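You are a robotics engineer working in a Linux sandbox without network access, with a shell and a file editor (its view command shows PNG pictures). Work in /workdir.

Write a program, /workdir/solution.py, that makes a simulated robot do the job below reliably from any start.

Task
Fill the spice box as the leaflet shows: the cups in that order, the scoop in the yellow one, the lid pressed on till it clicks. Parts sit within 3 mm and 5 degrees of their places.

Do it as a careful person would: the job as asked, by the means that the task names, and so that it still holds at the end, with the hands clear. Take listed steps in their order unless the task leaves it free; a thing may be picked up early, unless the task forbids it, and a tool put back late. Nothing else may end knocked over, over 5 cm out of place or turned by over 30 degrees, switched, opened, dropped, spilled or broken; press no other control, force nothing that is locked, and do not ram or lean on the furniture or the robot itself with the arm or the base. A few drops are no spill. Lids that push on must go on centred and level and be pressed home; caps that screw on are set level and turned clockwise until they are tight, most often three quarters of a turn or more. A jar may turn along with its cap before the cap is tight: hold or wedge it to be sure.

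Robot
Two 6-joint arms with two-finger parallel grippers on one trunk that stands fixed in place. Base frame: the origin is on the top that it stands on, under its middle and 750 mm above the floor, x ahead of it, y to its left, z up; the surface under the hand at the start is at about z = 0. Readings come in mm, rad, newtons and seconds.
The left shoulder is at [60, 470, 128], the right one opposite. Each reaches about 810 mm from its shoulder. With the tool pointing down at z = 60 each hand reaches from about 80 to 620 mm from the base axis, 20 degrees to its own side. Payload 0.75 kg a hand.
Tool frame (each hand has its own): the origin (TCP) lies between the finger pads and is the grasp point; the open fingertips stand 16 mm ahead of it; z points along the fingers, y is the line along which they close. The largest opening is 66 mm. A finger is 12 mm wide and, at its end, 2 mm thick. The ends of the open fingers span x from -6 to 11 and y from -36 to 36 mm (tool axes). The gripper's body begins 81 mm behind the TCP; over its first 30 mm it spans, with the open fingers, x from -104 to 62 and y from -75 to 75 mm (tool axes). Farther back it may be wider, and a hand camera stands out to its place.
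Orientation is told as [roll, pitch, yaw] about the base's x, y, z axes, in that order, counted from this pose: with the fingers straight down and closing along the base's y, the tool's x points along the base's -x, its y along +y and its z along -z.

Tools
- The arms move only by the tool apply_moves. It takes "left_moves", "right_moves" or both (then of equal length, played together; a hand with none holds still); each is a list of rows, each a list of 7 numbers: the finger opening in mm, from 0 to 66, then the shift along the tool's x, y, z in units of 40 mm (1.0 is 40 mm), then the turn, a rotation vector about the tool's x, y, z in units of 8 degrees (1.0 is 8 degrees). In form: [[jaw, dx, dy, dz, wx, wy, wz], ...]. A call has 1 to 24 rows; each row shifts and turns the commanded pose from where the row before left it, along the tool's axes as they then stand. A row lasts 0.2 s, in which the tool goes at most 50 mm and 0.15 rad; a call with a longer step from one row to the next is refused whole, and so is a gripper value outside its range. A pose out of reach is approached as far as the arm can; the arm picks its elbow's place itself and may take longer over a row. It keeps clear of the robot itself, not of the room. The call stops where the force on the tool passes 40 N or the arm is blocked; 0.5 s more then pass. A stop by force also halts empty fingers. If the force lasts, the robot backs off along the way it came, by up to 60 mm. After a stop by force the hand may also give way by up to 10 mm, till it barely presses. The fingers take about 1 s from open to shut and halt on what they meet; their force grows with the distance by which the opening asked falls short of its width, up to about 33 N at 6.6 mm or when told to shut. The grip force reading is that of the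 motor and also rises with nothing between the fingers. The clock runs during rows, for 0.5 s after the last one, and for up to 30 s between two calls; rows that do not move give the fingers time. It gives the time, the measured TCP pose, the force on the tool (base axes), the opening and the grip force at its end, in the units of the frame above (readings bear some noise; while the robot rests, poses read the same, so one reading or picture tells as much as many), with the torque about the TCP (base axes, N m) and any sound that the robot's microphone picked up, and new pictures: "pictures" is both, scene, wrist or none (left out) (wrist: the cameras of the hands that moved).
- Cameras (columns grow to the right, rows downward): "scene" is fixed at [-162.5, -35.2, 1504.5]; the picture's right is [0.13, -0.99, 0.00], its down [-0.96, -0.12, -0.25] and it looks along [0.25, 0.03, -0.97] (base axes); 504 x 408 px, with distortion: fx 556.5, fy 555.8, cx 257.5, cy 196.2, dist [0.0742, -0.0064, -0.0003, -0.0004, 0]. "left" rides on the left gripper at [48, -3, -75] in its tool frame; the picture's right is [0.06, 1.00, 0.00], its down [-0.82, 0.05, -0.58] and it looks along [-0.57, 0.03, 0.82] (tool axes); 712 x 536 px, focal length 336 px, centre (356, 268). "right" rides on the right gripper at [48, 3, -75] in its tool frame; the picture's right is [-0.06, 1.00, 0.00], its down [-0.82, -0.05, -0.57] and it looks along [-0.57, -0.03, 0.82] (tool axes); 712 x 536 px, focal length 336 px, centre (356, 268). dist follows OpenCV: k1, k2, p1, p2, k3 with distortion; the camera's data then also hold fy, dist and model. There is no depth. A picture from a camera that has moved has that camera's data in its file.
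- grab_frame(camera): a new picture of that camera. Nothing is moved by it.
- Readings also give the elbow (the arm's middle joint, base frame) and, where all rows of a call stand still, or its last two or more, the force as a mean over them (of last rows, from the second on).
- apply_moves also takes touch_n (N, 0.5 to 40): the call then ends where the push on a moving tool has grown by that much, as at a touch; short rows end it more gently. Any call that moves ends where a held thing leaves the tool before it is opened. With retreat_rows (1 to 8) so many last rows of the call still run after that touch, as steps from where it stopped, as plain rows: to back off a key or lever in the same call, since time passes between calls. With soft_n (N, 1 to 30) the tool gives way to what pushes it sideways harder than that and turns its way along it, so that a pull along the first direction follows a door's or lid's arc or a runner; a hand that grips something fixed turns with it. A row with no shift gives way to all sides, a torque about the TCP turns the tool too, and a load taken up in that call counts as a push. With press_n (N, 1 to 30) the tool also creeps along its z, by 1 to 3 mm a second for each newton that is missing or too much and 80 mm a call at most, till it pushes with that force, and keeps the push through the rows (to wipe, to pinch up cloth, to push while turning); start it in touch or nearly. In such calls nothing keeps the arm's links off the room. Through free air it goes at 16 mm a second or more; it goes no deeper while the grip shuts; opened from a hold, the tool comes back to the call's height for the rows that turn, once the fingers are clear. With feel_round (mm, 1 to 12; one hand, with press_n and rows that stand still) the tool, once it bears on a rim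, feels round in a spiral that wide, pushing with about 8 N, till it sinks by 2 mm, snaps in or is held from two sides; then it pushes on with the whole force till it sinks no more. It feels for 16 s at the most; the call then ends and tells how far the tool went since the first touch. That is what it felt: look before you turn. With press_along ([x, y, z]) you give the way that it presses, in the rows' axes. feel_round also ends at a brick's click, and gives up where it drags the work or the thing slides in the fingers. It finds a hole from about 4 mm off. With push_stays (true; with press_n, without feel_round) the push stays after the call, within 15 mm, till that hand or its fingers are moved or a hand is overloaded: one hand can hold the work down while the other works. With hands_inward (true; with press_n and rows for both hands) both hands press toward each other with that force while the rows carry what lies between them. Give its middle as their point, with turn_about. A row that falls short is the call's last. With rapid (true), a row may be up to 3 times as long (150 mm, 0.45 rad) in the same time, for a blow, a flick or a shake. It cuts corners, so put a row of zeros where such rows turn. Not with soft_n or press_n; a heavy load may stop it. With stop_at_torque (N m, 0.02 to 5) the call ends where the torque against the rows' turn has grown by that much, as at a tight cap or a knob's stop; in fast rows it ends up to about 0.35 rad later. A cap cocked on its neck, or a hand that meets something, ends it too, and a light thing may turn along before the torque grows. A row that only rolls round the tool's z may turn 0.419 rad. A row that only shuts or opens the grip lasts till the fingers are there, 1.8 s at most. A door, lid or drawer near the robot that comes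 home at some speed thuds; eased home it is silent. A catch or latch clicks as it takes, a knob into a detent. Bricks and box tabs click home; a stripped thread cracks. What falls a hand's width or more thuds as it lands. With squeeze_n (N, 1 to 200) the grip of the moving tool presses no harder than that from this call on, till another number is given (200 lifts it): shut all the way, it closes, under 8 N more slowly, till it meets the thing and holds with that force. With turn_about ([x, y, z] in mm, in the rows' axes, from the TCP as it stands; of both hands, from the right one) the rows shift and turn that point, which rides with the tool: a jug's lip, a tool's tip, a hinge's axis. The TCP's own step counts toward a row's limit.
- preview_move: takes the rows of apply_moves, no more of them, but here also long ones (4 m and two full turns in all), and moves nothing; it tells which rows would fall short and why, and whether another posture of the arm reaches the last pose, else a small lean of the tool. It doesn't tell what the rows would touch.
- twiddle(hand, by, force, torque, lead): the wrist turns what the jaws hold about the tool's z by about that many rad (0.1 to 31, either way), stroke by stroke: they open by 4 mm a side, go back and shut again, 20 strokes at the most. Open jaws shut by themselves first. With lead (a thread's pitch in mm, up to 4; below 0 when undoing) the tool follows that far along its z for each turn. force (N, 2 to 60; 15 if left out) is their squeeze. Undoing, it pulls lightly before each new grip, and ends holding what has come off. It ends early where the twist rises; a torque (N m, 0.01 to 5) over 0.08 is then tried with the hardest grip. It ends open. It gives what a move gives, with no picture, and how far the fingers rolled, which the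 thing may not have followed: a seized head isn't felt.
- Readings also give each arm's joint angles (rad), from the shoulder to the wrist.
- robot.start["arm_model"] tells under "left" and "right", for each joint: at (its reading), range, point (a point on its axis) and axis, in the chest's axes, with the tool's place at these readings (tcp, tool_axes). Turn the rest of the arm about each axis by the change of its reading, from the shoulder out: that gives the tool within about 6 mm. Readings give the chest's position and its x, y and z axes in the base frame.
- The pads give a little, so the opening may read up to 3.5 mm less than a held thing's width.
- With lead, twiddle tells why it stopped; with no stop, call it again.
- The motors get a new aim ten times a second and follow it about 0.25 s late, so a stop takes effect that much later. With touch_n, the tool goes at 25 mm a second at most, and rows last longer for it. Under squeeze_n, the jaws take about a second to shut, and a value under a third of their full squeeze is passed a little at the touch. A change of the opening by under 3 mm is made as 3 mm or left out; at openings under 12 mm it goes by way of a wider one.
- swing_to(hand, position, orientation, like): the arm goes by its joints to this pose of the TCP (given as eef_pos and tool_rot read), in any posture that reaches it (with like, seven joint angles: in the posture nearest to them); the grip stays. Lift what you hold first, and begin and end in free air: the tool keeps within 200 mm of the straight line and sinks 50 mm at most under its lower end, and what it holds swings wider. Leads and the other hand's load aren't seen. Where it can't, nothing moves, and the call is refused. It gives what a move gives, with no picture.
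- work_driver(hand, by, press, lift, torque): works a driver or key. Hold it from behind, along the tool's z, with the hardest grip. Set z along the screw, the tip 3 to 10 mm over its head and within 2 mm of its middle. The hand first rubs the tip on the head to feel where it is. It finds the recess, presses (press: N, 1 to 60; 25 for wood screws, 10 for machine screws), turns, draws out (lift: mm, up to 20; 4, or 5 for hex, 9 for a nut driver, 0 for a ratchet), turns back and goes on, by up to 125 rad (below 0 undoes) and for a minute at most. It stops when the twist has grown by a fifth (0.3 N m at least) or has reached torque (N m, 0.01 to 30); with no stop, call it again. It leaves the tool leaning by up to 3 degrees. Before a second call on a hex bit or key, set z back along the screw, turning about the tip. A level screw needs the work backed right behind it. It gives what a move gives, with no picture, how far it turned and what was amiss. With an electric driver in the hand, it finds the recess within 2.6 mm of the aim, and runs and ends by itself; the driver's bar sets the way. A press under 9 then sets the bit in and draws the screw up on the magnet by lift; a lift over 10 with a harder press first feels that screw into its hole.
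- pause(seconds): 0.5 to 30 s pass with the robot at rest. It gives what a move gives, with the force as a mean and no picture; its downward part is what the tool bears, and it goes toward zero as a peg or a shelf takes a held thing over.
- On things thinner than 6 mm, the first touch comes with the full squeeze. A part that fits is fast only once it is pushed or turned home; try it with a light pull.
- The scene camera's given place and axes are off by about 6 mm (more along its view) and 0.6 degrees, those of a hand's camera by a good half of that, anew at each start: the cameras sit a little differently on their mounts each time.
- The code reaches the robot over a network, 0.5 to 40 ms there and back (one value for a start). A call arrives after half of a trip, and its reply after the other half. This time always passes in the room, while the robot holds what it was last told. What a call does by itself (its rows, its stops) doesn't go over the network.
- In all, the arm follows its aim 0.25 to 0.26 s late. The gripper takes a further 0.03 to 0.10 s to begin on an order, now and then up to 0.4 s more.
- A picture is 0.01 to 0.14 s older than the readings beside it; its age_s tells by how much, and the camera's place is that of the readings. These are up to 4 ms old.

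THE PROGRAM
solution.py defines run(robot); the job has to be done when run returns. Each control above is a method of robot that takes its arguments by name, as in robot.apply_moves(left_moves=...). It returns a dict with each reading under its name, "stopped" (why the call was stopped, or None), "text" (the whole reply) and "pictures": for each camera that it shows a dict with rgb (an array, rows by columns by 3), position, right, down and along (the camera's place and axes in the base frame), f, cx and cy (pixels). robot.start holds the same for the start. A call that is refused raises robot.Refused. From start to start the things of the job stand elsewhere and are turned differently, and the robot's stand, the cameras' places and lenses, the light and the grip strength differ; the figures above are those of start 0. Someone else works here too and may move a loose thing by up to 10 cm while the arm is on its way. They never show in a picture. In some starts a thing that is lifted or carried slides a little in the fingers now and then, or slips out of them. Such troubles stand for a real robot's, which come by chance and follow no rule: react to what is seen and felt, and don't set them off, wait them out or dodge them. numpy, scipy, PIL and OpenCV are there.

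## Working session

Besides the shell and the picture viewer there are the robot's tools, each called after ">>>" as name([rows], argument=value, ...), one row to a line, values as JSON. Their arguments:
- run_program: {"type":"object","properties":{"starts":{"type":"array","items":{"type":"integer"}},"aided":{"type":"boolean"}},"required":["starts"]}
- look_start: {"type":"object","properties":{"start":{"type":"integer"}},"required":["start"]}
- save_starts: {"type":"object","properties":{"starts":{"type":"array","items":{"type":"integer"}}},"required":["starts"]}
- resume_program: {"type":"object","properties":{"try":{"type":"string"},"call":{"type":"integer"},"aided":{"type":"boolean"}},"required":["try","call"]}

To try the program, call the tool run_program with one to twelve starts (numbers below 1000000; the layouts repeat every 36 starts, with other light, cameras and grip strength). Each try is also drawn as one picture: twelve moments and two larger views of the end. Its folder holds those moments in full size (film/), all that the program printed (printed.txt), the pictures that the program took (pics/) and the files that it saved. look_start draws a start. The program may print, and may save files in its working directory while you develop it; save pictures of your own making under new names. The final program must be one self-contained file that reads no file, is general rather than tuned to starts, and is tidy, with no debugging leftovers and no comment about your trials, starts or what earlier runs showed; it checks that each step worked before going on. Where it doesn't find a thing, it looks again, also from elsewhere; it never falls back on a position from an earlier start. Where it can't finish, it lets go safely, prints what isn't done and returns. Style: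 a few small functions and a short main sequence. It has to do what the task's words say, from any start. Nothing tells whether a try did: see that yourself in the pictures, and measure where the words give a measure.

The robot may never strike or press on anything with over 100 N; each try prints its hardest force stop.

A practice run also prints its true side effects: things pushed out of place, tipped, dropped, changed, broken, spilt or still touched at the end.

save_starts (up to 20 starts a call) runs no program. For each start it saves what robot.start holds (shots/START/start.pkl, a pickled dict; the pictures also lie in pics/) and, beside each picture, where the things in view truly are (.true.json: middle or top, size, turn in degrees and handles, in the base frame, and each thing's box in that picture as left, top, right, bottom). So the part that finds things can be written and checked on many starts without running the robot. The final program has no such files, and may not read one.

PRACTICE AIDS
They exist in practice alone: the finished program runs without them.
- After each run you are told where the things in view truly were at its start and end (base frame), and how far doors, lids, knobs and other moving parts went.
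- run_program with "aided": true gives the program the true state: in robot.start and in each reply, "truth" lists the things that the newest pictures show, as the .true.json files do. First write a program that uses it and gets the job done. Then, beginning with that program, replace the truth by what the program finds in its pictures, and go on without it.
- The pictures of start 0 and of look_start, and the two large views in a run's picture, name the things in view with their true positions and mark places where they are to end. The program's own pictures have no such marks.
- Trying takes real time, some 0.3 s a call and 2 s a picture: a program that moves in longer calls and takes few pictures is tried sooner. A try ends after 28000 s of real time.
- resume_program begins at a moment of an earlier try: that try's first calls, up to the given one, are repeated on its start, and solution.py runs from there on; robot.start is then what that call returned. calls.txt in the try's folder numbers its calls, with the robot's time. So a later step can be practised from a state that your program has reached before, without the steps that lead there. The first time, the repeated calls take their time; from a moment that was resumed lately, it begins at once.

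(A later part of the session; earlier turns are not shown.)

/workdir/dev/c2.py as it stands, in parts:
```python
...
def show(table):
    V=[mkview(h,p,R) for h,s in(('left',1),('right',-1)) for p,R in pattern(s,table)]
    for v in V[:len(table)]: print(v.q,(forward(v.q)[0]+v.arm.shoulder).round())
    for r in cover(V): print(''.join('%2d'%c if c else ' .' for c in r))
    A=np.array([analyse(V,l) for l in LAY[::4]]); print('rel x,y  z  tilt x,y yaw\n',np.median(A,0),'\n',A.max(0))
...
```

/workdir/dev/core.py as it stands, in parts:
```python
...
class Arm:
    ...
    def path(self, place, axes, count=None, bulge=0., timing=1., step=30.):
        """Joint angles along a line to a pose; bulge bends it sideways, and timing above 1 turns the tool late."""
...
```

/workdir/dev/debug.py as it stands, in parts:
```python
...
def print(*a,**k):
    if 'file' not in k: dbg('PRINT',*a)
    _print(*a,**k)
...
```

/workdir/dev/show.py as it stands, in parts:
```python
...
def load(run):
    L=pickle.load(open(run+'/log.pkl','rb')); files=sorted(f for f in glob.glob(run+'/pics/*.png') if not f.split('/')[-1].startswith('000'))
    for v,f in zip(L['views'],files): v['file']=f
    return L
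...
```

```bash
cd /workdir; grep -n "put_in salt" -A60 runs/027_start113/out.txt | cut -c1-200 | grep -v "follow ~" | head -60; tail -3 runs/027_start113/out.txt | cut -c1-300; echo ==========; grep -n "put_in mustard" -A50 runs/027_start115/out.txt | cut -c1-200 | grep -v "follow ~" | head -50; tail -3 runs/027_start115/out.txt | cut -c1-300
```

```text
169: 300 #173  > put_in salt
170- 300 #173   plan salt cost 3.8 right lean 36 flip 0 roll 0 yaws [90. 75.] from [  46. -323.    0.] to [ 123. -175.    0.]
171- 300 #173   > approach salt
172- 309 #175    follow  l 27 [387.6 441.4 250. ] e [-1.1  0.1 -0. ] x [ 0 -1  1 -1 -7  0] ++-+++ F [-9.2, -0.2, -6.8]
173- 316 #177    follow  r 21 [  46.1 -321.   110.3] e [ 1.7 -0.3  0.3] x [ 0 -2  5  1  1  5] ++++-+ F [0.9, 1.1, 4.0]
174- 317 #179    look view 35 right
175- 317 #179    note salt[-2.4  2.5]
176- 319 #180    follow  r 5 [  45.6 -319.3   72.9] e [2.4 0.8 1. ] x [-3 -1  8 -2 -3 -2] -+++-- F [-0.7, 1.5, 4.4]
177- 320 #182    look view 36 right
178- 320 #182    note salt[-2.4  2.1]
183- 325 #186    glide True miss [ 0.3  0.5 -0.2] tilt [-0.2 -0.2  0.2]
184- 327 #187   grip (0, 20) gap 54.3 16.2 [  46.8 -322.    43.4] F [1.6, 2.6, 2.9]
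185- 327 #187   > park salt
186- 329 #188    follow  r 8 [  47.4 -322.2  107.4] e [-0.2 -0.6 -1.9] x [ 4 -5 -3  0  6  3] ---+++ F [0.6, -0.5, -7.6]
187- 332 #189    follow  r 9 [ 122.  -175.8  107.5] e [-0.4  0.8 -1.8] x [-1 -6 -1 -2  0 -4] -+-+++ F [-2.0, -10.6, -2.9]
188- 333 #190    follow  r 3 [ 123.6 -174.2   98. ] e [ 1.5 -0.5 -0.4] x [ 1 -6  7  0 -2  0] -++--- F [0.5, 2.8, 3.7]
189- 335 #191    follow  r 7 [ 123.6 -174.1   57.6] e [ 1.6 -0.4  0.2] x [ 1 -5  8  0 -5 -2] -++--- F [0.9, 2.4, 3.6]
192- 338 #193    glide True miss [0.  0.4 0.3] tilt [-0.2 -0.   0.1]
193- 339 #194    grip (66.0,) gap 66.1 0.1 [ 122.6 -176.1   43.1] F [0.0, -0.6, 2.8]
194- 339 #194   plan salt cost 0.1 right lean 0 flip 0 roll 0 yaws [ 75. 129.] from [ 123. -175.    0.] to [338. -73.   4.]
195- 339 #194   > approach salt
196- 341 #195    follow  r 7 [ 123.3 -177.   102.4] e [-0.7 -0.9 -2.6] x [ 5 -7 -3 -3  1  5] ---+++ F [-0.3, -1.8, -5.6]
197- 343 #196    follow  r 8 [ 122.5 -176.7  112.5] e [ 1.2 -0.1  2.5] x [-2  3  6  4 -4 -6] +-+--+ F [1.8, 10.5, 1.4]
198- 344 #198    look view 37 right
199- 344 #198    note salt[-2.5 -0. ]
200- 347 #199    follow  r 6 [ 122.9 -178.3   73.4] e [ 1.2 -0.6  1.4] x [ 3  1  4 -2 -1  2] -+++-- F [-0.5, 2.7, 4.5]
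201- 348 #201    look view 38 right
202- 348 #201    note salt[-3.  -0.3]
207- 352 #205    glide True miss [-0.3 -0.1  0.8] tilt [ 0.1 -0.2  0.1]
208- 354 #206   grip (0, 20) gap 54.3 16.7 [ 121.9 -180.2   44.4] F [-0.3, 0.2, 4.6]
209- 357 #207   follow  r 8 [ 122.4 -181.8  109. ] e [-1.5 -0.8 -1.4] x [ 2  0 -5  1  1  7] +---++ F [-0.7, -0.5, -7.0]
210- 361 #208   !! stopped stopped in row 14 (right hand): the held thing left the tool; the commanded pose is now the measured one
211- 361 #208   PRINT salt: stopped in row 14 (right hand): the held thing left the tool; the commanded pose is now the measured one
212- 362 #209   grip (60.1,) gap 59.9 0.0 [331.9 -75.8 108.7] F [3.1, 4.5, 2.0]
213- 362 #209   > search salt
214- 363 #210    grip (66,) gap 65.8 0.1 [331.3 -76.6 108.7] F [1.3, 2.4, 0.6]
215- 367 #212    follow  r 10 [ 355.8 -174.3  250.8] e [-1.7 -0.   0.8] x [ 1  4 -2 -2 -4 -3] ---++- F [-1.4, 0.1, -7.4]
216- 368 #214    look view 39 right
217- 368 #214    note must[0.6 0.7] scoo[-3.6  0.4] yaw -106.2/-102.0 box[-0.7 -1.1]
218- 375 #216    follow  r 27 [ 288.8 -181.3  266.6] e [-1.8 -1.5  4.6] x [ 4 13  0  1 -1  6] --++++ F [6.0, 6.9, 5.1]
219- 376 #218    look view 40 right
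220- 376 #218    note must[0.6 0.7] scoo[-3.   0.2] yaw -102.5/-102.0 box[-0.7 -1.1] lid[-3.4 -0.3]
221- 379 #219    follow  r 9 [ 145.  -110.3  260.9] e [-0.6 -0.7 -1.2] x [ 3  0 -6 -2  1  1] ++-+++ F [-3.5, -11.0, -7.3]
222- 380 #221    look view 41 right
223- 380 #221    note box[-1.5 -0.4] salt[23.1  2. ] lid[-3.4 -0.3] scoo[-3.   0.2] yaw -102.5/-102.0 lent[-1.2 -2.7] must[0.6 0.7]
224- 380 #221   plan salt cost 21.9 right lean 24 flip 0 roll 0 yaws [ 30. 129.] from [305. -71.   4.] to [338. -75.   4.]
225- 380 #221   > approach salt
226- 387 #222    follow  r 12 [304.  -72.1 109. ] e [-1.   0.1 -1. ] x [-1  2 -7  2  2  1] -+--+- F [-11.5, -16.2, -3.5]
227- 388 #224    look view 42 right
228- 388 #224    note nothing
229- 388 #224   > search salt
 961 #474  PRINT Stopped: the salt could not be put in its place. Not done: salt, chilli, cumin, mustard, lentil, scoop, lid.
 966 #475  follow  r 20 [ 386.1 -441.3  252.6] e [-2.7  0.2  2.6] x [ -5   6   1   7 -10  -2] ----+- F [-2.0, 0.9, -6.7]
 966 #475  END turm[-1.  0.  0.] card[0.6 1.6 0. ] salt[-57.6   1.6  38. ]t10
==========
298: 432 #266  > put_in mustard
299- 432 #266   plan mustard cost 4.5 left lean 24 flip 180 roll 0 yaws [300. 489.] from [152. 293.   0.] to [280.  26.   4.]
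300- 432 #266   > approach mustard
301- 436 #267    follow  l 16 [158.8 285.7 109.6] e [ 0.4  2.  -0.4] x [-10  -2   0   0   1  -8] --+-+- F [5.6, -8.0, -0.8]
302- 437 #269    look view 47 left
303- 437 #269    note must[-1.7  1.1]
304- 440 #270    follow  l 5 [158.1 285.4  73.7] e [0.1 1.2 1.3] x [-6  4  1  0 -3 -6] -++--- F [1.0, 0.2, 4.5]
305- 440 #272    look view 48 left
306- 440 #272    note must[-1.6  0.9]
311- 446 #276    glide True miss [-0.5  0.5  0. ] tilt [ 0.3  0.2 -0.4]
312- 447 #277   grip (0, 20) gap 54.7 17.7 [156.5 285.4  44.8] F [-0.5, -0.5, 9.0]
313- 449 #278   follow  l 8 [156.2 285.7 109.7] e [-0.4 -0.1 -1.1] x [-1 -3 -2  2  1  3] +---+- F [-0.4, -0.3, -7.5]
314- 459 #280   !! stopped stopped in row 14 (left hand): the held thing left the tool; the commanded pose is now the measured one
315- 459 #280   PRINT mustard: stopped in row 14 (left hand): the held thing left the tool; the commanded pose is now the measured one
316- 460 #281   grip (60.1,) gap 60.2 0.1 [273.9  32.8 109.9] F [1.4, -3.0, 0.9]
317- 460 #281   > search mustard
318- 461 #282    grip (66,) gap 65.9 0.2 [274.2  33.1 110. ] F [-1.5, 2.3, -1.9]
319- 472 #285    follow  l 37 [145.2 110.3 261.3] e [-0.5  0.9 -0.7] x [-3  0 -4  1  0 -5] -+--+- F [-4.0, 11.6, -6.9]
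320- 473 #287    look view 49 left
321- 473 #287    note lent[-0.8  0.6] lid[-1.4  1.8]
322- 480 #289    follow  l 27 [356.2 173.6 249.1] e [-1.  -0.1 -0.9] x [-1  2 -5  2  0  4] ++-+-+ F [-6.3, 5.3, -3.3]
323- 482 #291    look view 50 left
324- 482 #291    note box[-1.9  1.3] lent[-1.8  0.5] lid[-1.4  1.8]
325- 485 #292    follow  l 10 [204.8  76.4 249.2] e [-0.6  1.4 -0.8] x [-3  1 -4 -2  1  0] -+-+++ F [-3.5, 9.7, -5.0]
326- 486 #294    look view 51 left
327- 486 #294    note box[-1.9  1.3] lent[-1.8  0.5] lid[-1.4  1.8]
328- 494 #296    follow  l 21 [387.3 440.6 250.5] e [-1.4 -0.8  0.5] x [ 5  6 -5 -4  1  5] ++-++- F [-8.8, 0.2, -6.8]
329- 499 #297    follow  r 21 [ 143.3 -112.4  258.6] e [-3.2  0.1 -3.5] x [  0  11 -28   0  13   7] ++-+++ F [-4.0, -11.8, -6.1]
330- 500 #299    look view 52 right
331- 500 #299    note box[-1.9  1.3] lent[-1.8  0.5] lid[-1.4  1.8]
332- 506 #300    follow  r 21 [ 386.9 -440.8  245.7] e [-1.8  0.6 -4.3] x [ -2   0 -15   0   5   9] -+---- F [-8.3, -0.3, -4.9]
333- 510 #301    follow  l 15 [290.  179.  261.1] e [ 0.7  0.8 -0.9] x [ 0 -4  2 -3 -1 -2] -+--+- F [-8.9, 9.3, -7.7]
334- 511 #303    look view 53 left
335- 511 #303    note box[-1.9  1.3] lent[-1.8  0.5] lid[-1.4  1.8]
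336- 515 #304    follow  l 15 [388.5 441.3 250.9] e [-0.3  0.   0.9] x [ 0 -1  3  0 -5 -3] ++-+-+ F [-1.0, 0.1, 1.2]
337- 523 #306    follow  r 21 [201.9 -77.5 246.2] e [-2.7  0.9 -3.8] x [ -3   8 -24   1  11  -2] ++--+- F [-4.5, -12.4, -6.9]
338- 524 #308    look view 54 right
339- 524 #308    note box[-1.9  1.3] lent[-1.8  0.5] lid[-1.4  1.8]
340- 528 #309    follow  r 10 [ 354.3 -175.3  246.4] e [-3.5  0.3 -3.6] x [ -1  10 -27   0  10   3] -+--++ F [-8.8, -7.7, -6.0]
341- 528 #311    look view 55 right
342- 528 #311    note box[-1.9  1.3] lent[-1.8  0.5] lid[-1.1  1.8]
343- 536 #313    follow  r 19 [ 388.8 -442.3  248. ] e [-0. -1. -2.] x [  1   3 -10   4  10  11] -+---+ F [-1.5, 0.3, 1.5]
344- 542 #315    follow  l 15 [214.3 237.4 261.3] e [-1.  -0.5 -0.7] x [ 2  1 -4  0 -2  2] -+-+++ F [-1.9, 6.1, -5.8]
345- 544 #317    look view 56 left
346- 544 #317    note box[-1.9  1.3] lent[-1.8  0.5] lid[-1.1  1.8]
347- 552 #319    follow  l 28 [ 92.4 191.5 262.8] e [0.5 1.1 0.7] x [-2 -2  5 -2 -4 -5] +++--- F [-0.5, -1.1, 4.2]
348- 553 #321    look view 57 left
 704 #387  PRINT Stopped: the mustard is nowhere to be seen. Not done: mustard, lentil, scoop, lid.
 709 #388  follow  r 15 [ 387.  -441.3  244.7] e [-1.7  0.1 -5.3] x [  1   0 -18  -2   8  10] -+-+-+ F [-9.0, 0.2, -4.6]
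 709 #388  END turm[ 1. -2.  0.] card[-0.4 -0.4  0. ] salt[ 0.4 -0.4  0. ] chil[0.8 0.  0. ] cumi[-0.6 -0.6  0. ] must[-0.4 -0.6 24. ]t37
```

View /workdir/runs/027_start115/film.png

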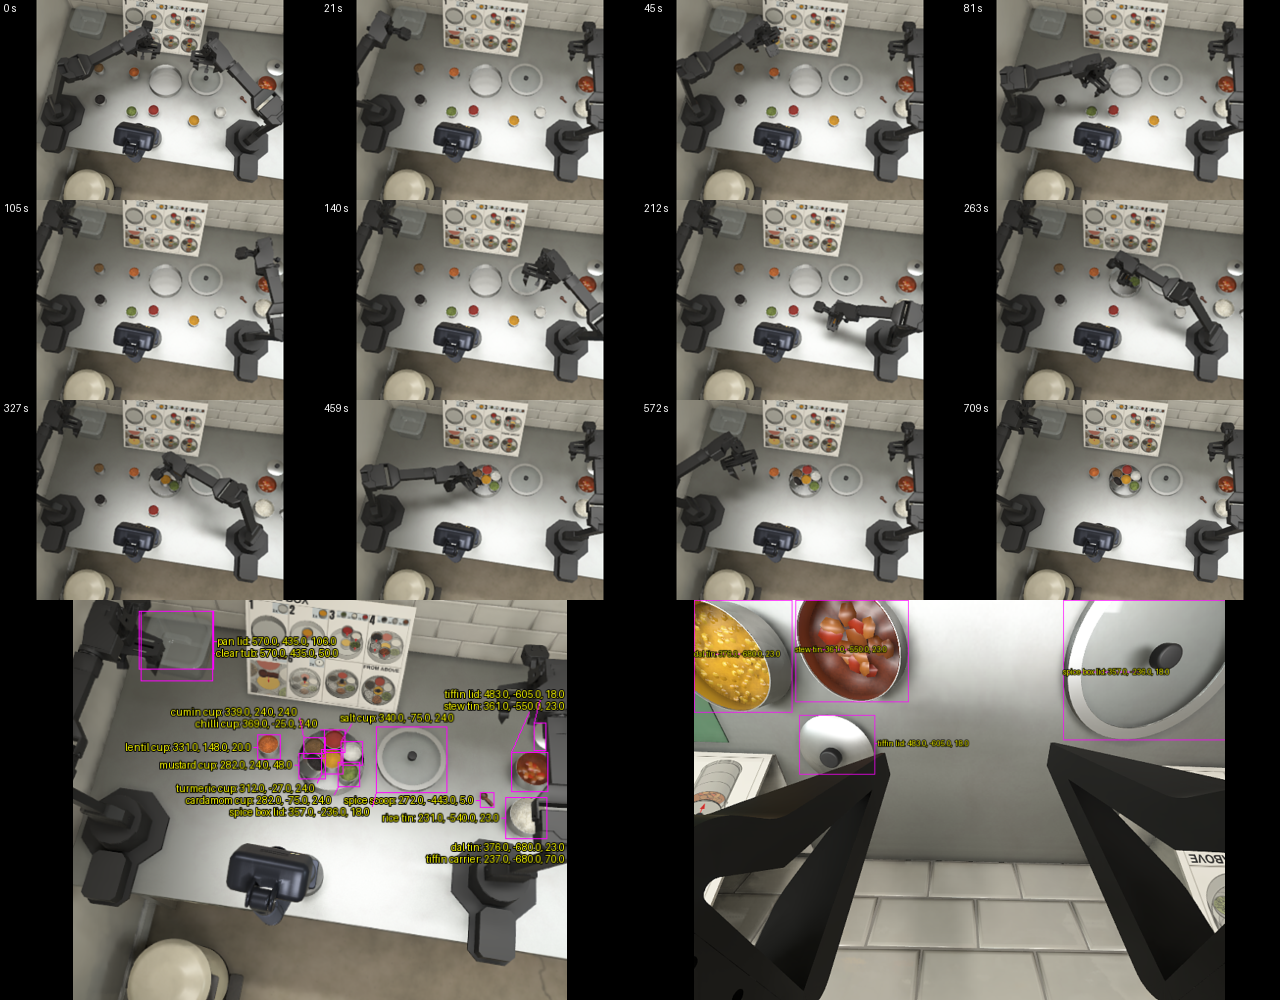

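```bash
cd /workdir; python3 - <<'E'
import sys,glob,pickle; sys.path.insert(0,'dev')
import cv2,numpy as np
from show import load
ims=[]
for run,ns in (('027_start113',(214,221,224)),('027_start115',(287,291,294))):
    L=load('/workdir/runs/'+run)
    for n in ns:
        v=min(L['views'],key=lambda v:abs(v['n']-n)); im=cv2.imread(v['file']); cv2.putText(im,'#%d'%v['n'],(5,525),0,.7,(255,255,255),2); ims.append(im)
        print(run,v['n'],[(k,t) for k,t in v['truth'].items() if k in('salt','mustard') and t['tilt']])
out=np.vstack([np.hstack(ims[:3]),np.hstack(ims[3:])]); cv2.imwrite('pics/show.png',out)
E
python3 dev/slips.py 027; python3 dev/slips.py 025; cat dev/slips.py
```

```text
027_start113 214 [('salt', {'name': 'salt cup', 'centre': [282.0, -73.0, 62.0], 'size': [56.0, 56.0, 40.0], 'yaw': 52.0, 'tilt': 10, 'foot_top_z': [36.0, 89.0]})]
027_start113 221 [('salt', {'name': 'salt cup', 'centre': [282.0, -73.0, 62.0], 'size': [56.0, 56.0, 40.0], 'yaw': 52.0, 'tilt': 10, 'foot_top_z': [36.0, 89.0]})]
027_start113 224 [('salt', {'name': 'salt cup', 'centre': [282.0, -73.0, 62.0], 'size': [56.0, 56.0, 40.0], 'yaw': 52.0, 'tilt': 10, 'foot_top_z': [36.0, 89.0]})]
027_start115 287 [('mustard', {'name': 'mustard cup', 'centre': [282.0, 24.0, 48.0], 'size': [56.0, 56.0, 40.0], 'yaw': 165.0, 'tilt': 37, 'foot_top_z': [8.0, 87.0]})]
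027_start115 291 [('mustard', {'name': 'mustard cup', 'centre': [282.0, 24.0, 48.0], 'size': [56.0, 56.0, 40.0], 'yaw': 165.0, 'tilt': 37, 'foot_top_z': [8.0, 87.0]})]
027_start115 294 [('mustard', {'name': 'mustard cup', 'centre': [282.0, 24.0, 48.0], 'size': [56.0, 56.0, 40.0], 'yaw': 165.0, 'tilt': 37, 'foot_top_z': [8.0, 87.0]})]
027_start113 salt row 14 carry right lean 0 flip 0 roll 0 yaws [ 75. 129.] from [ 123. -175.] tcp [331.9 -75.8 108.7] fell by 210 toward 30
027_start115 mustard row 14 carry left lean 24 flip 180 roll 0 yaws [300. 489.] from [152. 293.] tcp [273.9  32.8 109.9] fell by 0 toward 0
027_start116 salt row 6 lift right lean 0 flip 0 roll 0 yaws [  0. 129.] from [ 375. -433.] tcp [ 373.1 -434.9   95.1] fell by 1 toward 0
025_start49 cardamom row 6 lift right lean 0 flip False yaws [45. 69.] from [160.  -4.] tcp [156.9  -7.1  99.6] fell by 4 toward 243
025_start49 chilli row 7 lift left lean 24 flip False yaws [270. 189.] from [402. 191.] tcp [399.5 191.9  98.7] fell by 3 toward 135
import re,sys,glob,numpy as np
for f in sorted(x for r in sys.argv[1:] for x in glob.glob('/workdir/runs/%s_*/out.txt'%r)):
    L=open(f).read().split('\n')
    for i,l in enumerate(L):
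        if 'PRINT' in l and ('left the tool' in l or 'slipped' in l):
            n=l.split('PRINT ')[1].split(':')[0]
            P=lambda rng:next((L[k] for k in rng if ' plan ' in L[k]),'')
            a,b=P(range(i,0,-1)),P(range(i,len(L))); fr=lambda s:np.array(re.search(r'from \[(.*?)\]',s).group(1).split(),float)
            tcp=np.array(re.search(r'\[(.*?)\]',L[i+1]).group(1).split(),float) if 'grip' in L[i+1] else None
            d=fr(b)-fr(a) if b else np.zeros(3)
            print(f.split('/')[3],n,re.search(r'row \d+',l) and re.search(r'row \d+',l).group(0),'lift' if 'grip (0' in L[i-2] else 'carry',re.search(r'(left|right) lean.*?\]',a).group(0),'from',fr(a)[:2],'tcp',tcp,'fell by %.0f toward %.0f'%(np.hypot(*d[:2]),np.degrees(np.arctan2(d[1],d[0]))%360))
```

View /workdir/pics/show.png

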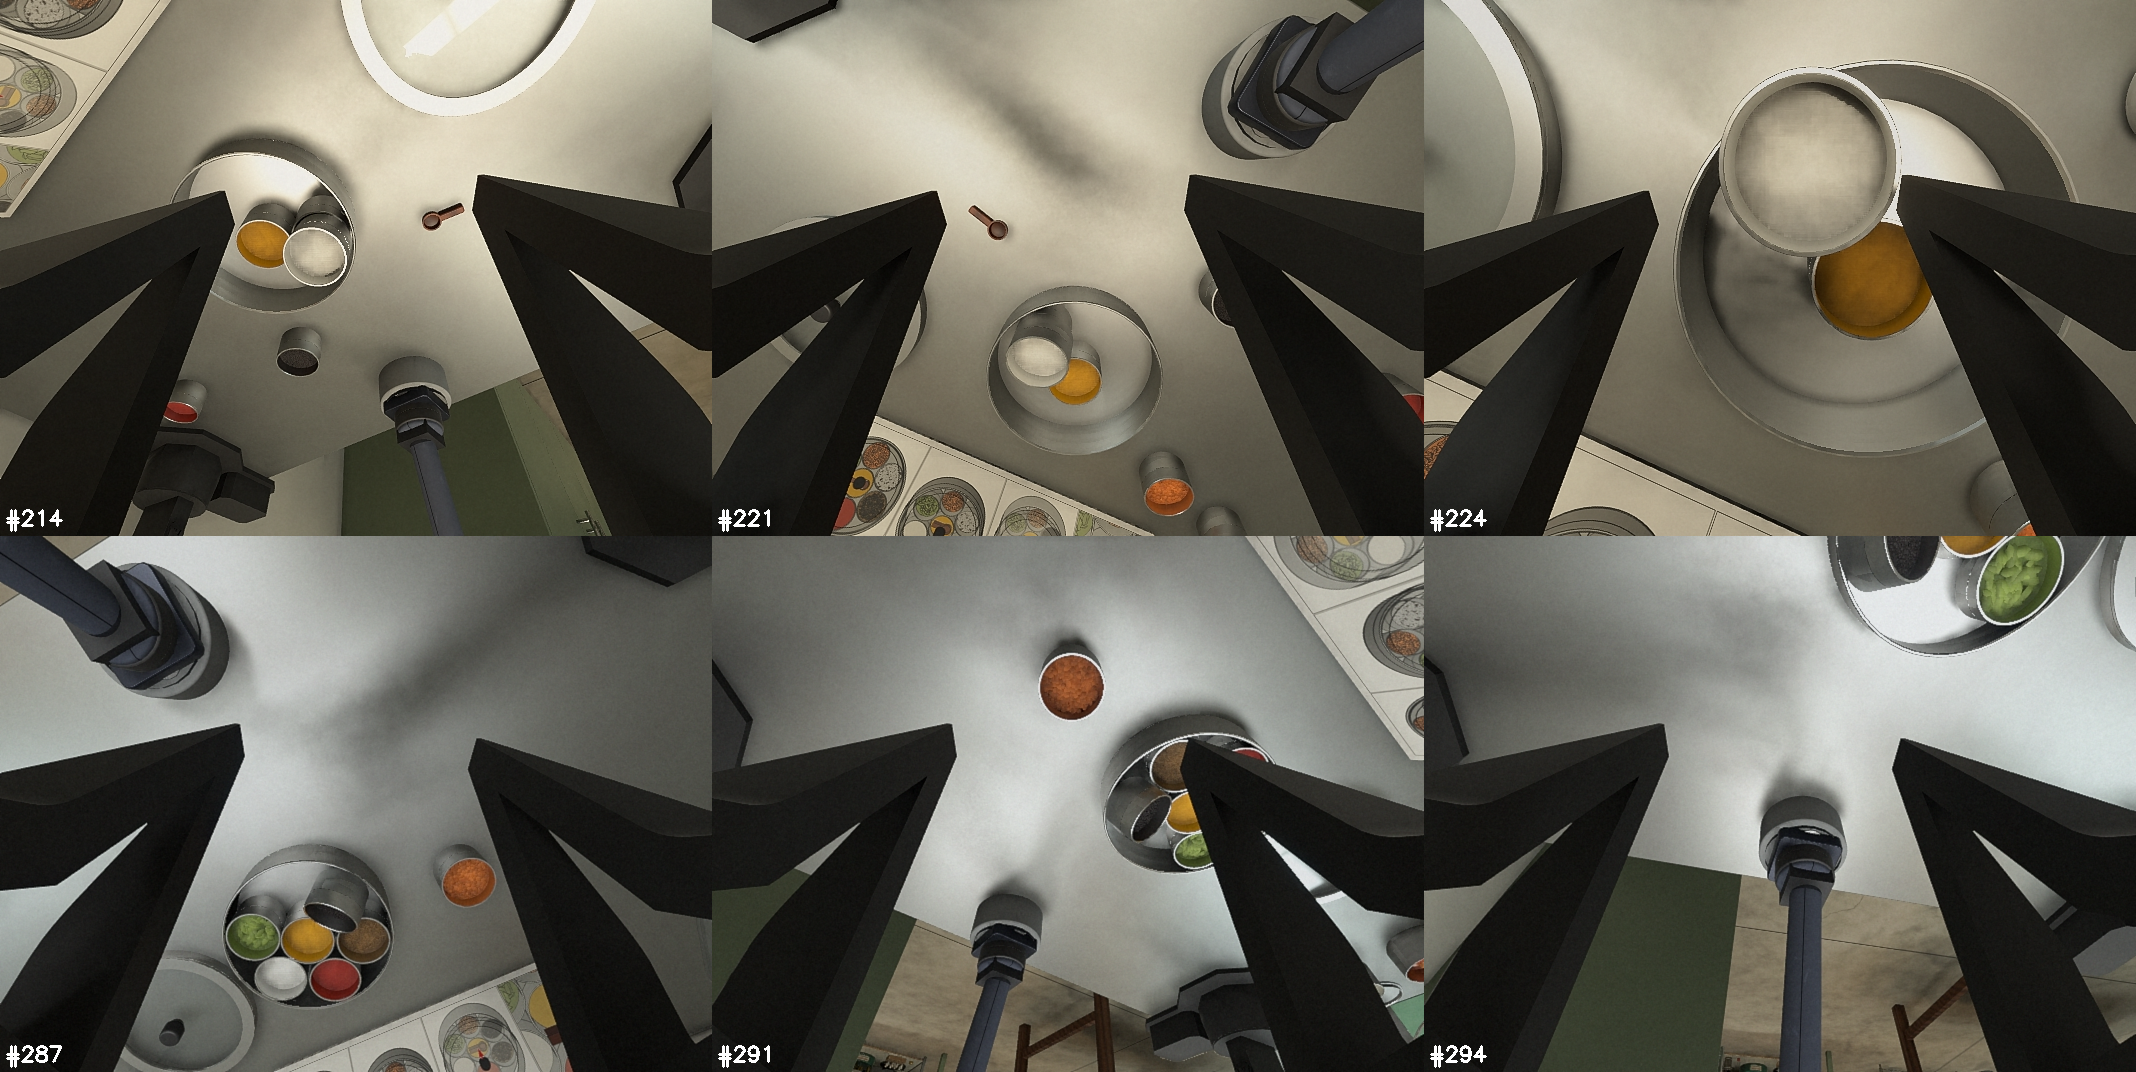

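```bash
cd /workdir; ls runs | wc -l; grep -l "END" runs/*/out.txt | wc -l; grep -H "PRINT" runs/*/out.txt | grep -E "left the tool|slipped" | sed 's/runs.//; s/.out.txt:/ /' | cut -c1-110; cat dev/g1.py dev/t4.py dev/sum.sh; cat dev/mock.py
```

```text
102
82
011_start1  601 #387   PRINT salt: stopped in row 9 (right hand): the held thing left the tool; the commanded 
016_start14  471 #291   PRINT mustard: stopped in row 9 (left hand): the held thing left the tool; the command
018_start1  400 #237   PRINT cumin: stopped in row 10 (left hand): the held thing left the tool; the commanded
018_start29  353 #221   PRINT chilli: stopped in row 10 (left hand): the held thing left the tool; the command
020_start29  315 #184   PRINT salt: stopped in row 6 (right hand): the held thing left the tool; the commanded
020_start8  454 #281   PRINT mustard: stopped in row 9 (left hand): the held thing left the tool; the commande
021_start51  633 #415   PRINT lid: stopped in row 7 (right hand): the held thing left the tool; the commanded 
021_start55  237 #128   PRINT cardamom: stopped in row 7 (right hand): the held thing left the tool; the comma
021_start55  285 #152   PRINT cardamom: stopped in row 8 (right hand): the held thing left the tool; the comma
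022_start38  259 #134   PRINT cardamom: stopped in row 9 (right hand): the held thing left the tool; the comma
022_start59  310 #187   PRINT salt: stopped in row 7 (right hand): the held thing left the tool; the commanded
022_start63  212 #110   PRINT turmeric: stopped in row 7 (right hand): the held thing left the tool; the comma
025_start49  257 #141   PRINT cardamom: stopped in row 6 (right hand): the held thing left the tool; the comma
025_start49  380 #228   PRINT chilli: stopped in row 7 (left hand): the held thing left the tool; the commande
027_start113  361 #208   PRINT salt: stopped in row 14 (right hand): the held thing left the tool; the command
027_start115  459 #280   PRINT mustard: stopped in row 14 (left hand): the held thing left the tool; the comma
027_start116  308 #174   PRINT salt: stopped in row 6 (right hand): the held thing left the tool; the commande
import sys,pickle,types; sys.path.insert(0,'/workdir/dev')
from show import *
import core
np.set_printoptions(precision=1,suppress=True,linewidth=200)
def mkview(L,v,arms):
    a=arms[v['arm']]; a.errors=v['errors']; w=View.__new__(View); pic=v['pic']
    if 'q' in v: w.q=v['q']
    else:
        place,axes=camera_pose(pic); axes=axes@a.mount[1].T; w.q=inverse(place-axes@a.mount[0]-a.shoulder,axes)
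    w.arm,w.gap,w.rgb,w.f,w.middle=a,v['gap'],cv2.imread(v['file'])[:,:,::-1].copy(),pic['f'],np.array([pic['cx'],pic['cy']])-.5
    w.update(); return w
def inspections(run):
    L=load('/workdir/runs/'+run); arms={n:Arm(types.SimpleNamespace(start=L['start']),n) for n in('left','right')}
    for v in L['views']:
        if v['gap']<60: continue
        T={n:np.array(t['centre'][:2]) for n,t in v['truth'].items()}
        F=[f for f in v['fits'] if f[3] in(14,) and f[2][0]<3 and len(f[0][0])>=96]
        if not F or 'box' not in T: continue
        w=mkview(L,v,arms); box=at_height(F[0][4][0],0); D=[]
        for n in SLOTS:
            if n in T and apart(T[n],T['box'])<70:
                m=fit(w,outline(('cup',np.zeros(3))),box+at_height(T[n]-T['box'],4),(1.5,1,0,0),8)
                if m.score>.5 and m.seen>.6: D.append(m.place-at_height(T[n]-T['box'],4))
        if len(D)>=2: yield v,w,np.mean(D,0)
if __name__=='__main__':
  for run in sys.argv[1:]:
    last=None
    for v,w,c in inspections(run):
        if last is not None and np.linalg.norm(w.place-last)<12: continue
        last=w.place
        look=at_height(w.axes[:,2],0); R=about_z(-np.arctan2(look[1],look[0])); out=[]
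        for sp in((1,.3,0,0),(1,2,0,0)):
            m=fit(w,outline(('box',np.zeros(3))),c,sp,5); out.append('%s %.2f/%.2f'%(R@(m.place-c),m.score,m.seen))
        sh=outline(('box',np.zeros(3))); rays=w.rays(m.pixels)@w.axes.T; P=w.place+rays*(45.3+c[2]-w.place[2])/rays[:,2:]-c; P=P@R.T
        ang=np.degrees(np.arctan2(P[:,1],P[:,0])); r=np.hypot(P[:,0],P[:,1])
        print(v['n'],v['arm'][0],'eye',(R@(w.place-c)).round(),'z %.1f'%c[2],*out,'r far/side/near',*['%.1f'%np.median(r[k]) if k.sum()>3 else '-' for k in(abs(ang)<45,(abs(ang)>60)&(abs(ang)<120),abs(ang)>135)])
import sys,inspect; sys.path.insert(0,'/workdir/dev')
from g1 import *
for run in sys.argv[1:]:
    L=load('/workdir/runs/'+run); arms={n:Arm(types.SimpleNamespace(start=L['start']),n) for n in('left','right')}
    E={v['arm']:v['errors'] for v in L['views'][26:]}; c=np.array(L['views'][25]['truth']['rice tin']['centre']); c[2]=0
    for i in(13,15):
        v=L['views'][i]; v['errors']=E['right']; w=mkview(L,v,arms)
        for k,p in enumerate(ring_peaks(w,'tin',0.)):
            if apart(p,c)<40:
                f=fit(w,outline(('tin',np.zeros(3))),p,(4,2.5,.01,0),14); print(run,i,k,p-c,'fit %.2f/%.2f'%(f.score,f.seen),f.place-c)
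#!/bin/bash
# sum.sh RUN : one-screen summary of a batch
for d in /workdir/runs/$1_start*; do echo "== $(basename $d) plans: $(grep -c ' plan ' $d/out.txt) nudges: $(grep -c '> nudge' $d/out.txt) parks: $(grep -c '> park' $d/out.txt) searches: $(grep -c '> search' $d/out.txt) snap at: $(grep -m1 -o 'press [0-9]* snap' $d/out.txt)"; grep -E "PRINT|END|Error" $d/out.txt | cut -c1-220 | sed 's/  */ /g; s/ 0\. *\]/]/g'; done
"""mock.py START [seed] [p_slip]: runs solution.py on an ideal kinematic mock with oracle vision (logic smoke test only)"""
import sys,os,pickle,json,glob,numpy as np
from scipy.spatial.transform import Rotation
D='/tmp/mock/'+sys.argv[1]; os.makedirs(D,exist_ok=True); os.chdir(D)
start_no=int(sys.argv[1]); rng=np.random.default_rng(int(sys.argv[2]) if len(sys.argv)>2 else 0); PS=float(sys.argv[3]) if len(sys.argv)>3 else 0
src=open('/workdir/solution.py').read(); core,_,debug=src.partition('# ================================================================ development only')
G={'__name__':'sol'}; exec(compile(core,'solution.py','exec'),G); globals().update({k:v for k,v in G.items() if not k.startswith('__')})
start=pickle.load(open(f'/workdir/shots/{start_no}/start.pkl','rb')); W={}
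for d in [start_no]+[start_no+36*k for k in range(1,4)]:
  for f in glob.glob(f'/workdir/shots/{d}/pics/*.true.json'):
    J=json.load(open(f))
    for t in (J if isinstance(J,list) else next(v for v in J.values() if isinstance(v,list))):
        n=t['name'].replace('spice ','').replace('box lid','lid').replace(' cup','')
        if n in PARTS+['box']: W[n]=[np.array([*t['centre'][:2],0.]),np.radians(t['yaw'])]
for n,t in pickle.load(open('/workdir/dev/layouts.pkl','rb'))[start_no%36].items():
    if n in PARTS+['box']: W[n]=[np.array([*t['centre'][:2],0.]),np.radians(t['yaw'])]
W.setdefault('box',[np.array([310.,75. if start_no==22 else -25.,0.]),0.])
for n in PARTS:
    while n not in W:
        p=np.array([rng.uniform(100,420),rng.uniform(-300,300),0.])
        if all(apart(p,w[0])>SIZE[kind_of(k)][0]+SIZE[kind_of(n)][0]+25 for k,w in W.items()): W[n]=[p,0.]
def floor(n): return SEAT[kind_of(n)] if apart(W[n][0],W['box'][0])<80 else 0.
class Robot:
    class Refused(Exception): pass
    def __init__(s):
        s.start=start; s.t=0; s.A={}
        for h in('left','right'):
            q=Arm(s,h).joints(); s.A[h]=dict(q=q,cmd=forward(q),gap=66.,held=None,side=1 if h=='left' else -1,sh=np.array([60.,470 if h=='left' else -470,128]))
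    def reply(s,**k):
        o=dict(t=s.t,stopped=None,truth=[dict(name=n,centre=(w[0]+[0,0,SIZE[kind_of(n)][1]/2]).tolist(),yaw=np.degrees(w[1]),tilt=0) for n,w in W.items()]); o.update(k)
        for h,a in s.A.items():
            p,R=forward(a['q']); sd=a['side']
            o.update({h+'_eef_pos':(p+a['sh']).tolist(),h+'_tool_rot':Rotation.from_matrix(R@TOOL_DOWN).as_euler('xyz').tolist(),h+'_finger_gap':a['gap'],h+'_force':[0,0,0],h+'_grasp_force':0,h+'_joint angles':np.insert(a['q']*[-sd,1,1,-sd,1,-sd],2,0).tolist()})
        return o
    def pause(s,seconds): s.t+=seconds; return s.reply()
    def grab_frame(s,camera): return dict(pictures={camera:start['pictures'][camera]})
    def swing_to(s,hand,position,orientation,like):
        a=s.A[hand]; a['cmd']=(np.array(position)-a['sh'],Rotation.from_euler('xyz',orientation).as_matrix()@TOOL_DOWN); return s.reply()
    def apply_moves(s,left_moves=None,right_moves=None,squeeze_n=None):
        h='left' if left_moves else 'right'; a=s.A[h]; rows=left_moves or right_moves; assert len(rows)<=24; out={}; s.t+=.5
        if len(sys.argv)>4 and s.t>float(sys.argv[4]) and not hasattr(s,'moved'):
            s.moved=1; b=W['box'][0].copy(); d=np.array([-30.,35,0]); print('   mock: box moved at',s.t)
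            for n in W:
                if apart(W[n][0],b)<80 and n not in [(x['held'] or [0])[0] for x in s.A.values()]: W[n][0]=W[n][0]+d
        slip=rng.integers(len(rows)) if a['held'] and len(rows)>12 and rng.random()<PS else -1
        for k,r in enumerate(rows):
            r=np.array(r); assert np.isfinite(r).all() and 0<=r[0]<=66 and np.linalg.norm(r[1:4])*40<=50 and np.radians(np.linalg.norm(r[4:])*8)<=.15,r
            p,R=a['cmd']; a['cmd']=p,R=p+R@r[1:4]*40,R@turn(np.radians(r[4:]*8)); aim=inverse(p,R); s.t+=.2
            if np.linalg.norm(forward(aim)[0]-p)>2: print('   mock: out of reach',p+a['sh'])
            q=np.clip(a['q'],aim-lead(a['q'],1),aim-lead(a['q'],-1)); q=np.clip(a['q'],aim-lead(q,1),aim-lead(q,-1)); p,R=forward(q); p=p+a['sh']
            if a['held']:
                n,f,y=a['held']; foot=p+R@f; W[n]=[foot,np.arctan2(R[1,0],R[0,0])+y]; under=floor(n)-foot[2]
                if under>0:
                    q=inverse(p+under*UP-a['sh'],R); W[n][0][2]=floor(n)
                    if n=='lid' and floor(n) and under>9: out['heard']='snap'
            a['q']=q
            if a['held'] and (r[0]>a['gap']+2 or k==slip):
                n=a['held'][0]; a['held']=None; W[n][0][2]=floor(n)
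                if k==slip: a['gap']=0; a['cmd']=forward(q); return s.reply(stopped='the held thing left the tool')
                if rng.random()<.15 and n!='lid': W[n][0][:2]+=rng.normal(0,2,2); W[n][1]+=rng.normal(0,.08)
            if not a['held']:
                near=[n for n in PARTS if apart(W[n][0],p+16*R[:,2])<14 and abs((p+16*R[:,2]-W[n][0])[2]-TIP_HEIGHT[kind_of(n)])<7]
                if r[0]==0 and near and a['gap']>GRIP_WIDTH[kind_of(near[-1])]:
                    n=near[-1]; a['gap']=GRIP_WIDTH['ends' if n=='scoop' and a['gap']>50 else kind_of(n)]; a['held']=n,(W[n][0]-p)@R*[1,0,1],W[n][1]-np.arctan2(R[1,0],R[0,0])
                else:
                    if near and a['gap']==OPENING['rim'] and r[0]==GRIP_WIDTH['rim']: W[near[0]][0]+=R[:,1]*((p-W[near[0]][0])@R[:,1])
                    a['gap']=r[0]
        return s.reply(**out)
def visible(view,n):
    u=view.project(W[n][0]+20*UP); return 20<u[0]<690 and 20<u[1]<500 and apart(view.place,W[n][0])<330
M=lambda p:Fit(p+rng.normal(0,.2,3),np.zeros(3),.7,.8,None,None,None)
G['sight']=lambda view,kind,floor=0.,spread=0,least=0:[Sighting(n,Pose(M(w[0]).place,w[1]),view,M(w[0])) for n,w in W.items() if kind_of(n)==kind and visible(view,n) and abs(w[0][2]-floor)<7]
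G['track']=lambda view,n,pose:Pose(M(W[n][0]).place,W[n][1] if n=='scoop' else pose.yaw) if np.linalg.norm(W[n][0]-pose.place)<8 else None
def _fit(view,shape,place,spread,reach=8):
    n=min((n for n in W if (kind_of(n)=='box')==(reach!=20)),key=lambda n:np.linalg.norm(W[n][0]-place))
    return M(W[n][0]) if np.linalg.norm(W[n][0]-place)<10 else M(place)._replace(score=.1)
G['fit']=_fit; G['calibrate']=lambda *a:None
if debug: exec(compile('\n'*core.count('\n')+debug,'solution.py','exec'),G)
R=Robot(); G['run'](R)
print('mock',start_no,'t %.0f'%R.t,'worst %.1f'%max(np.linalg.norm(W[n][0]-W['box'][0]-slot(n).place) for n in PARTS[:-1]),*(['debug failed'] if debug and 'debug failed' in open('out.txt').read() else []))
```

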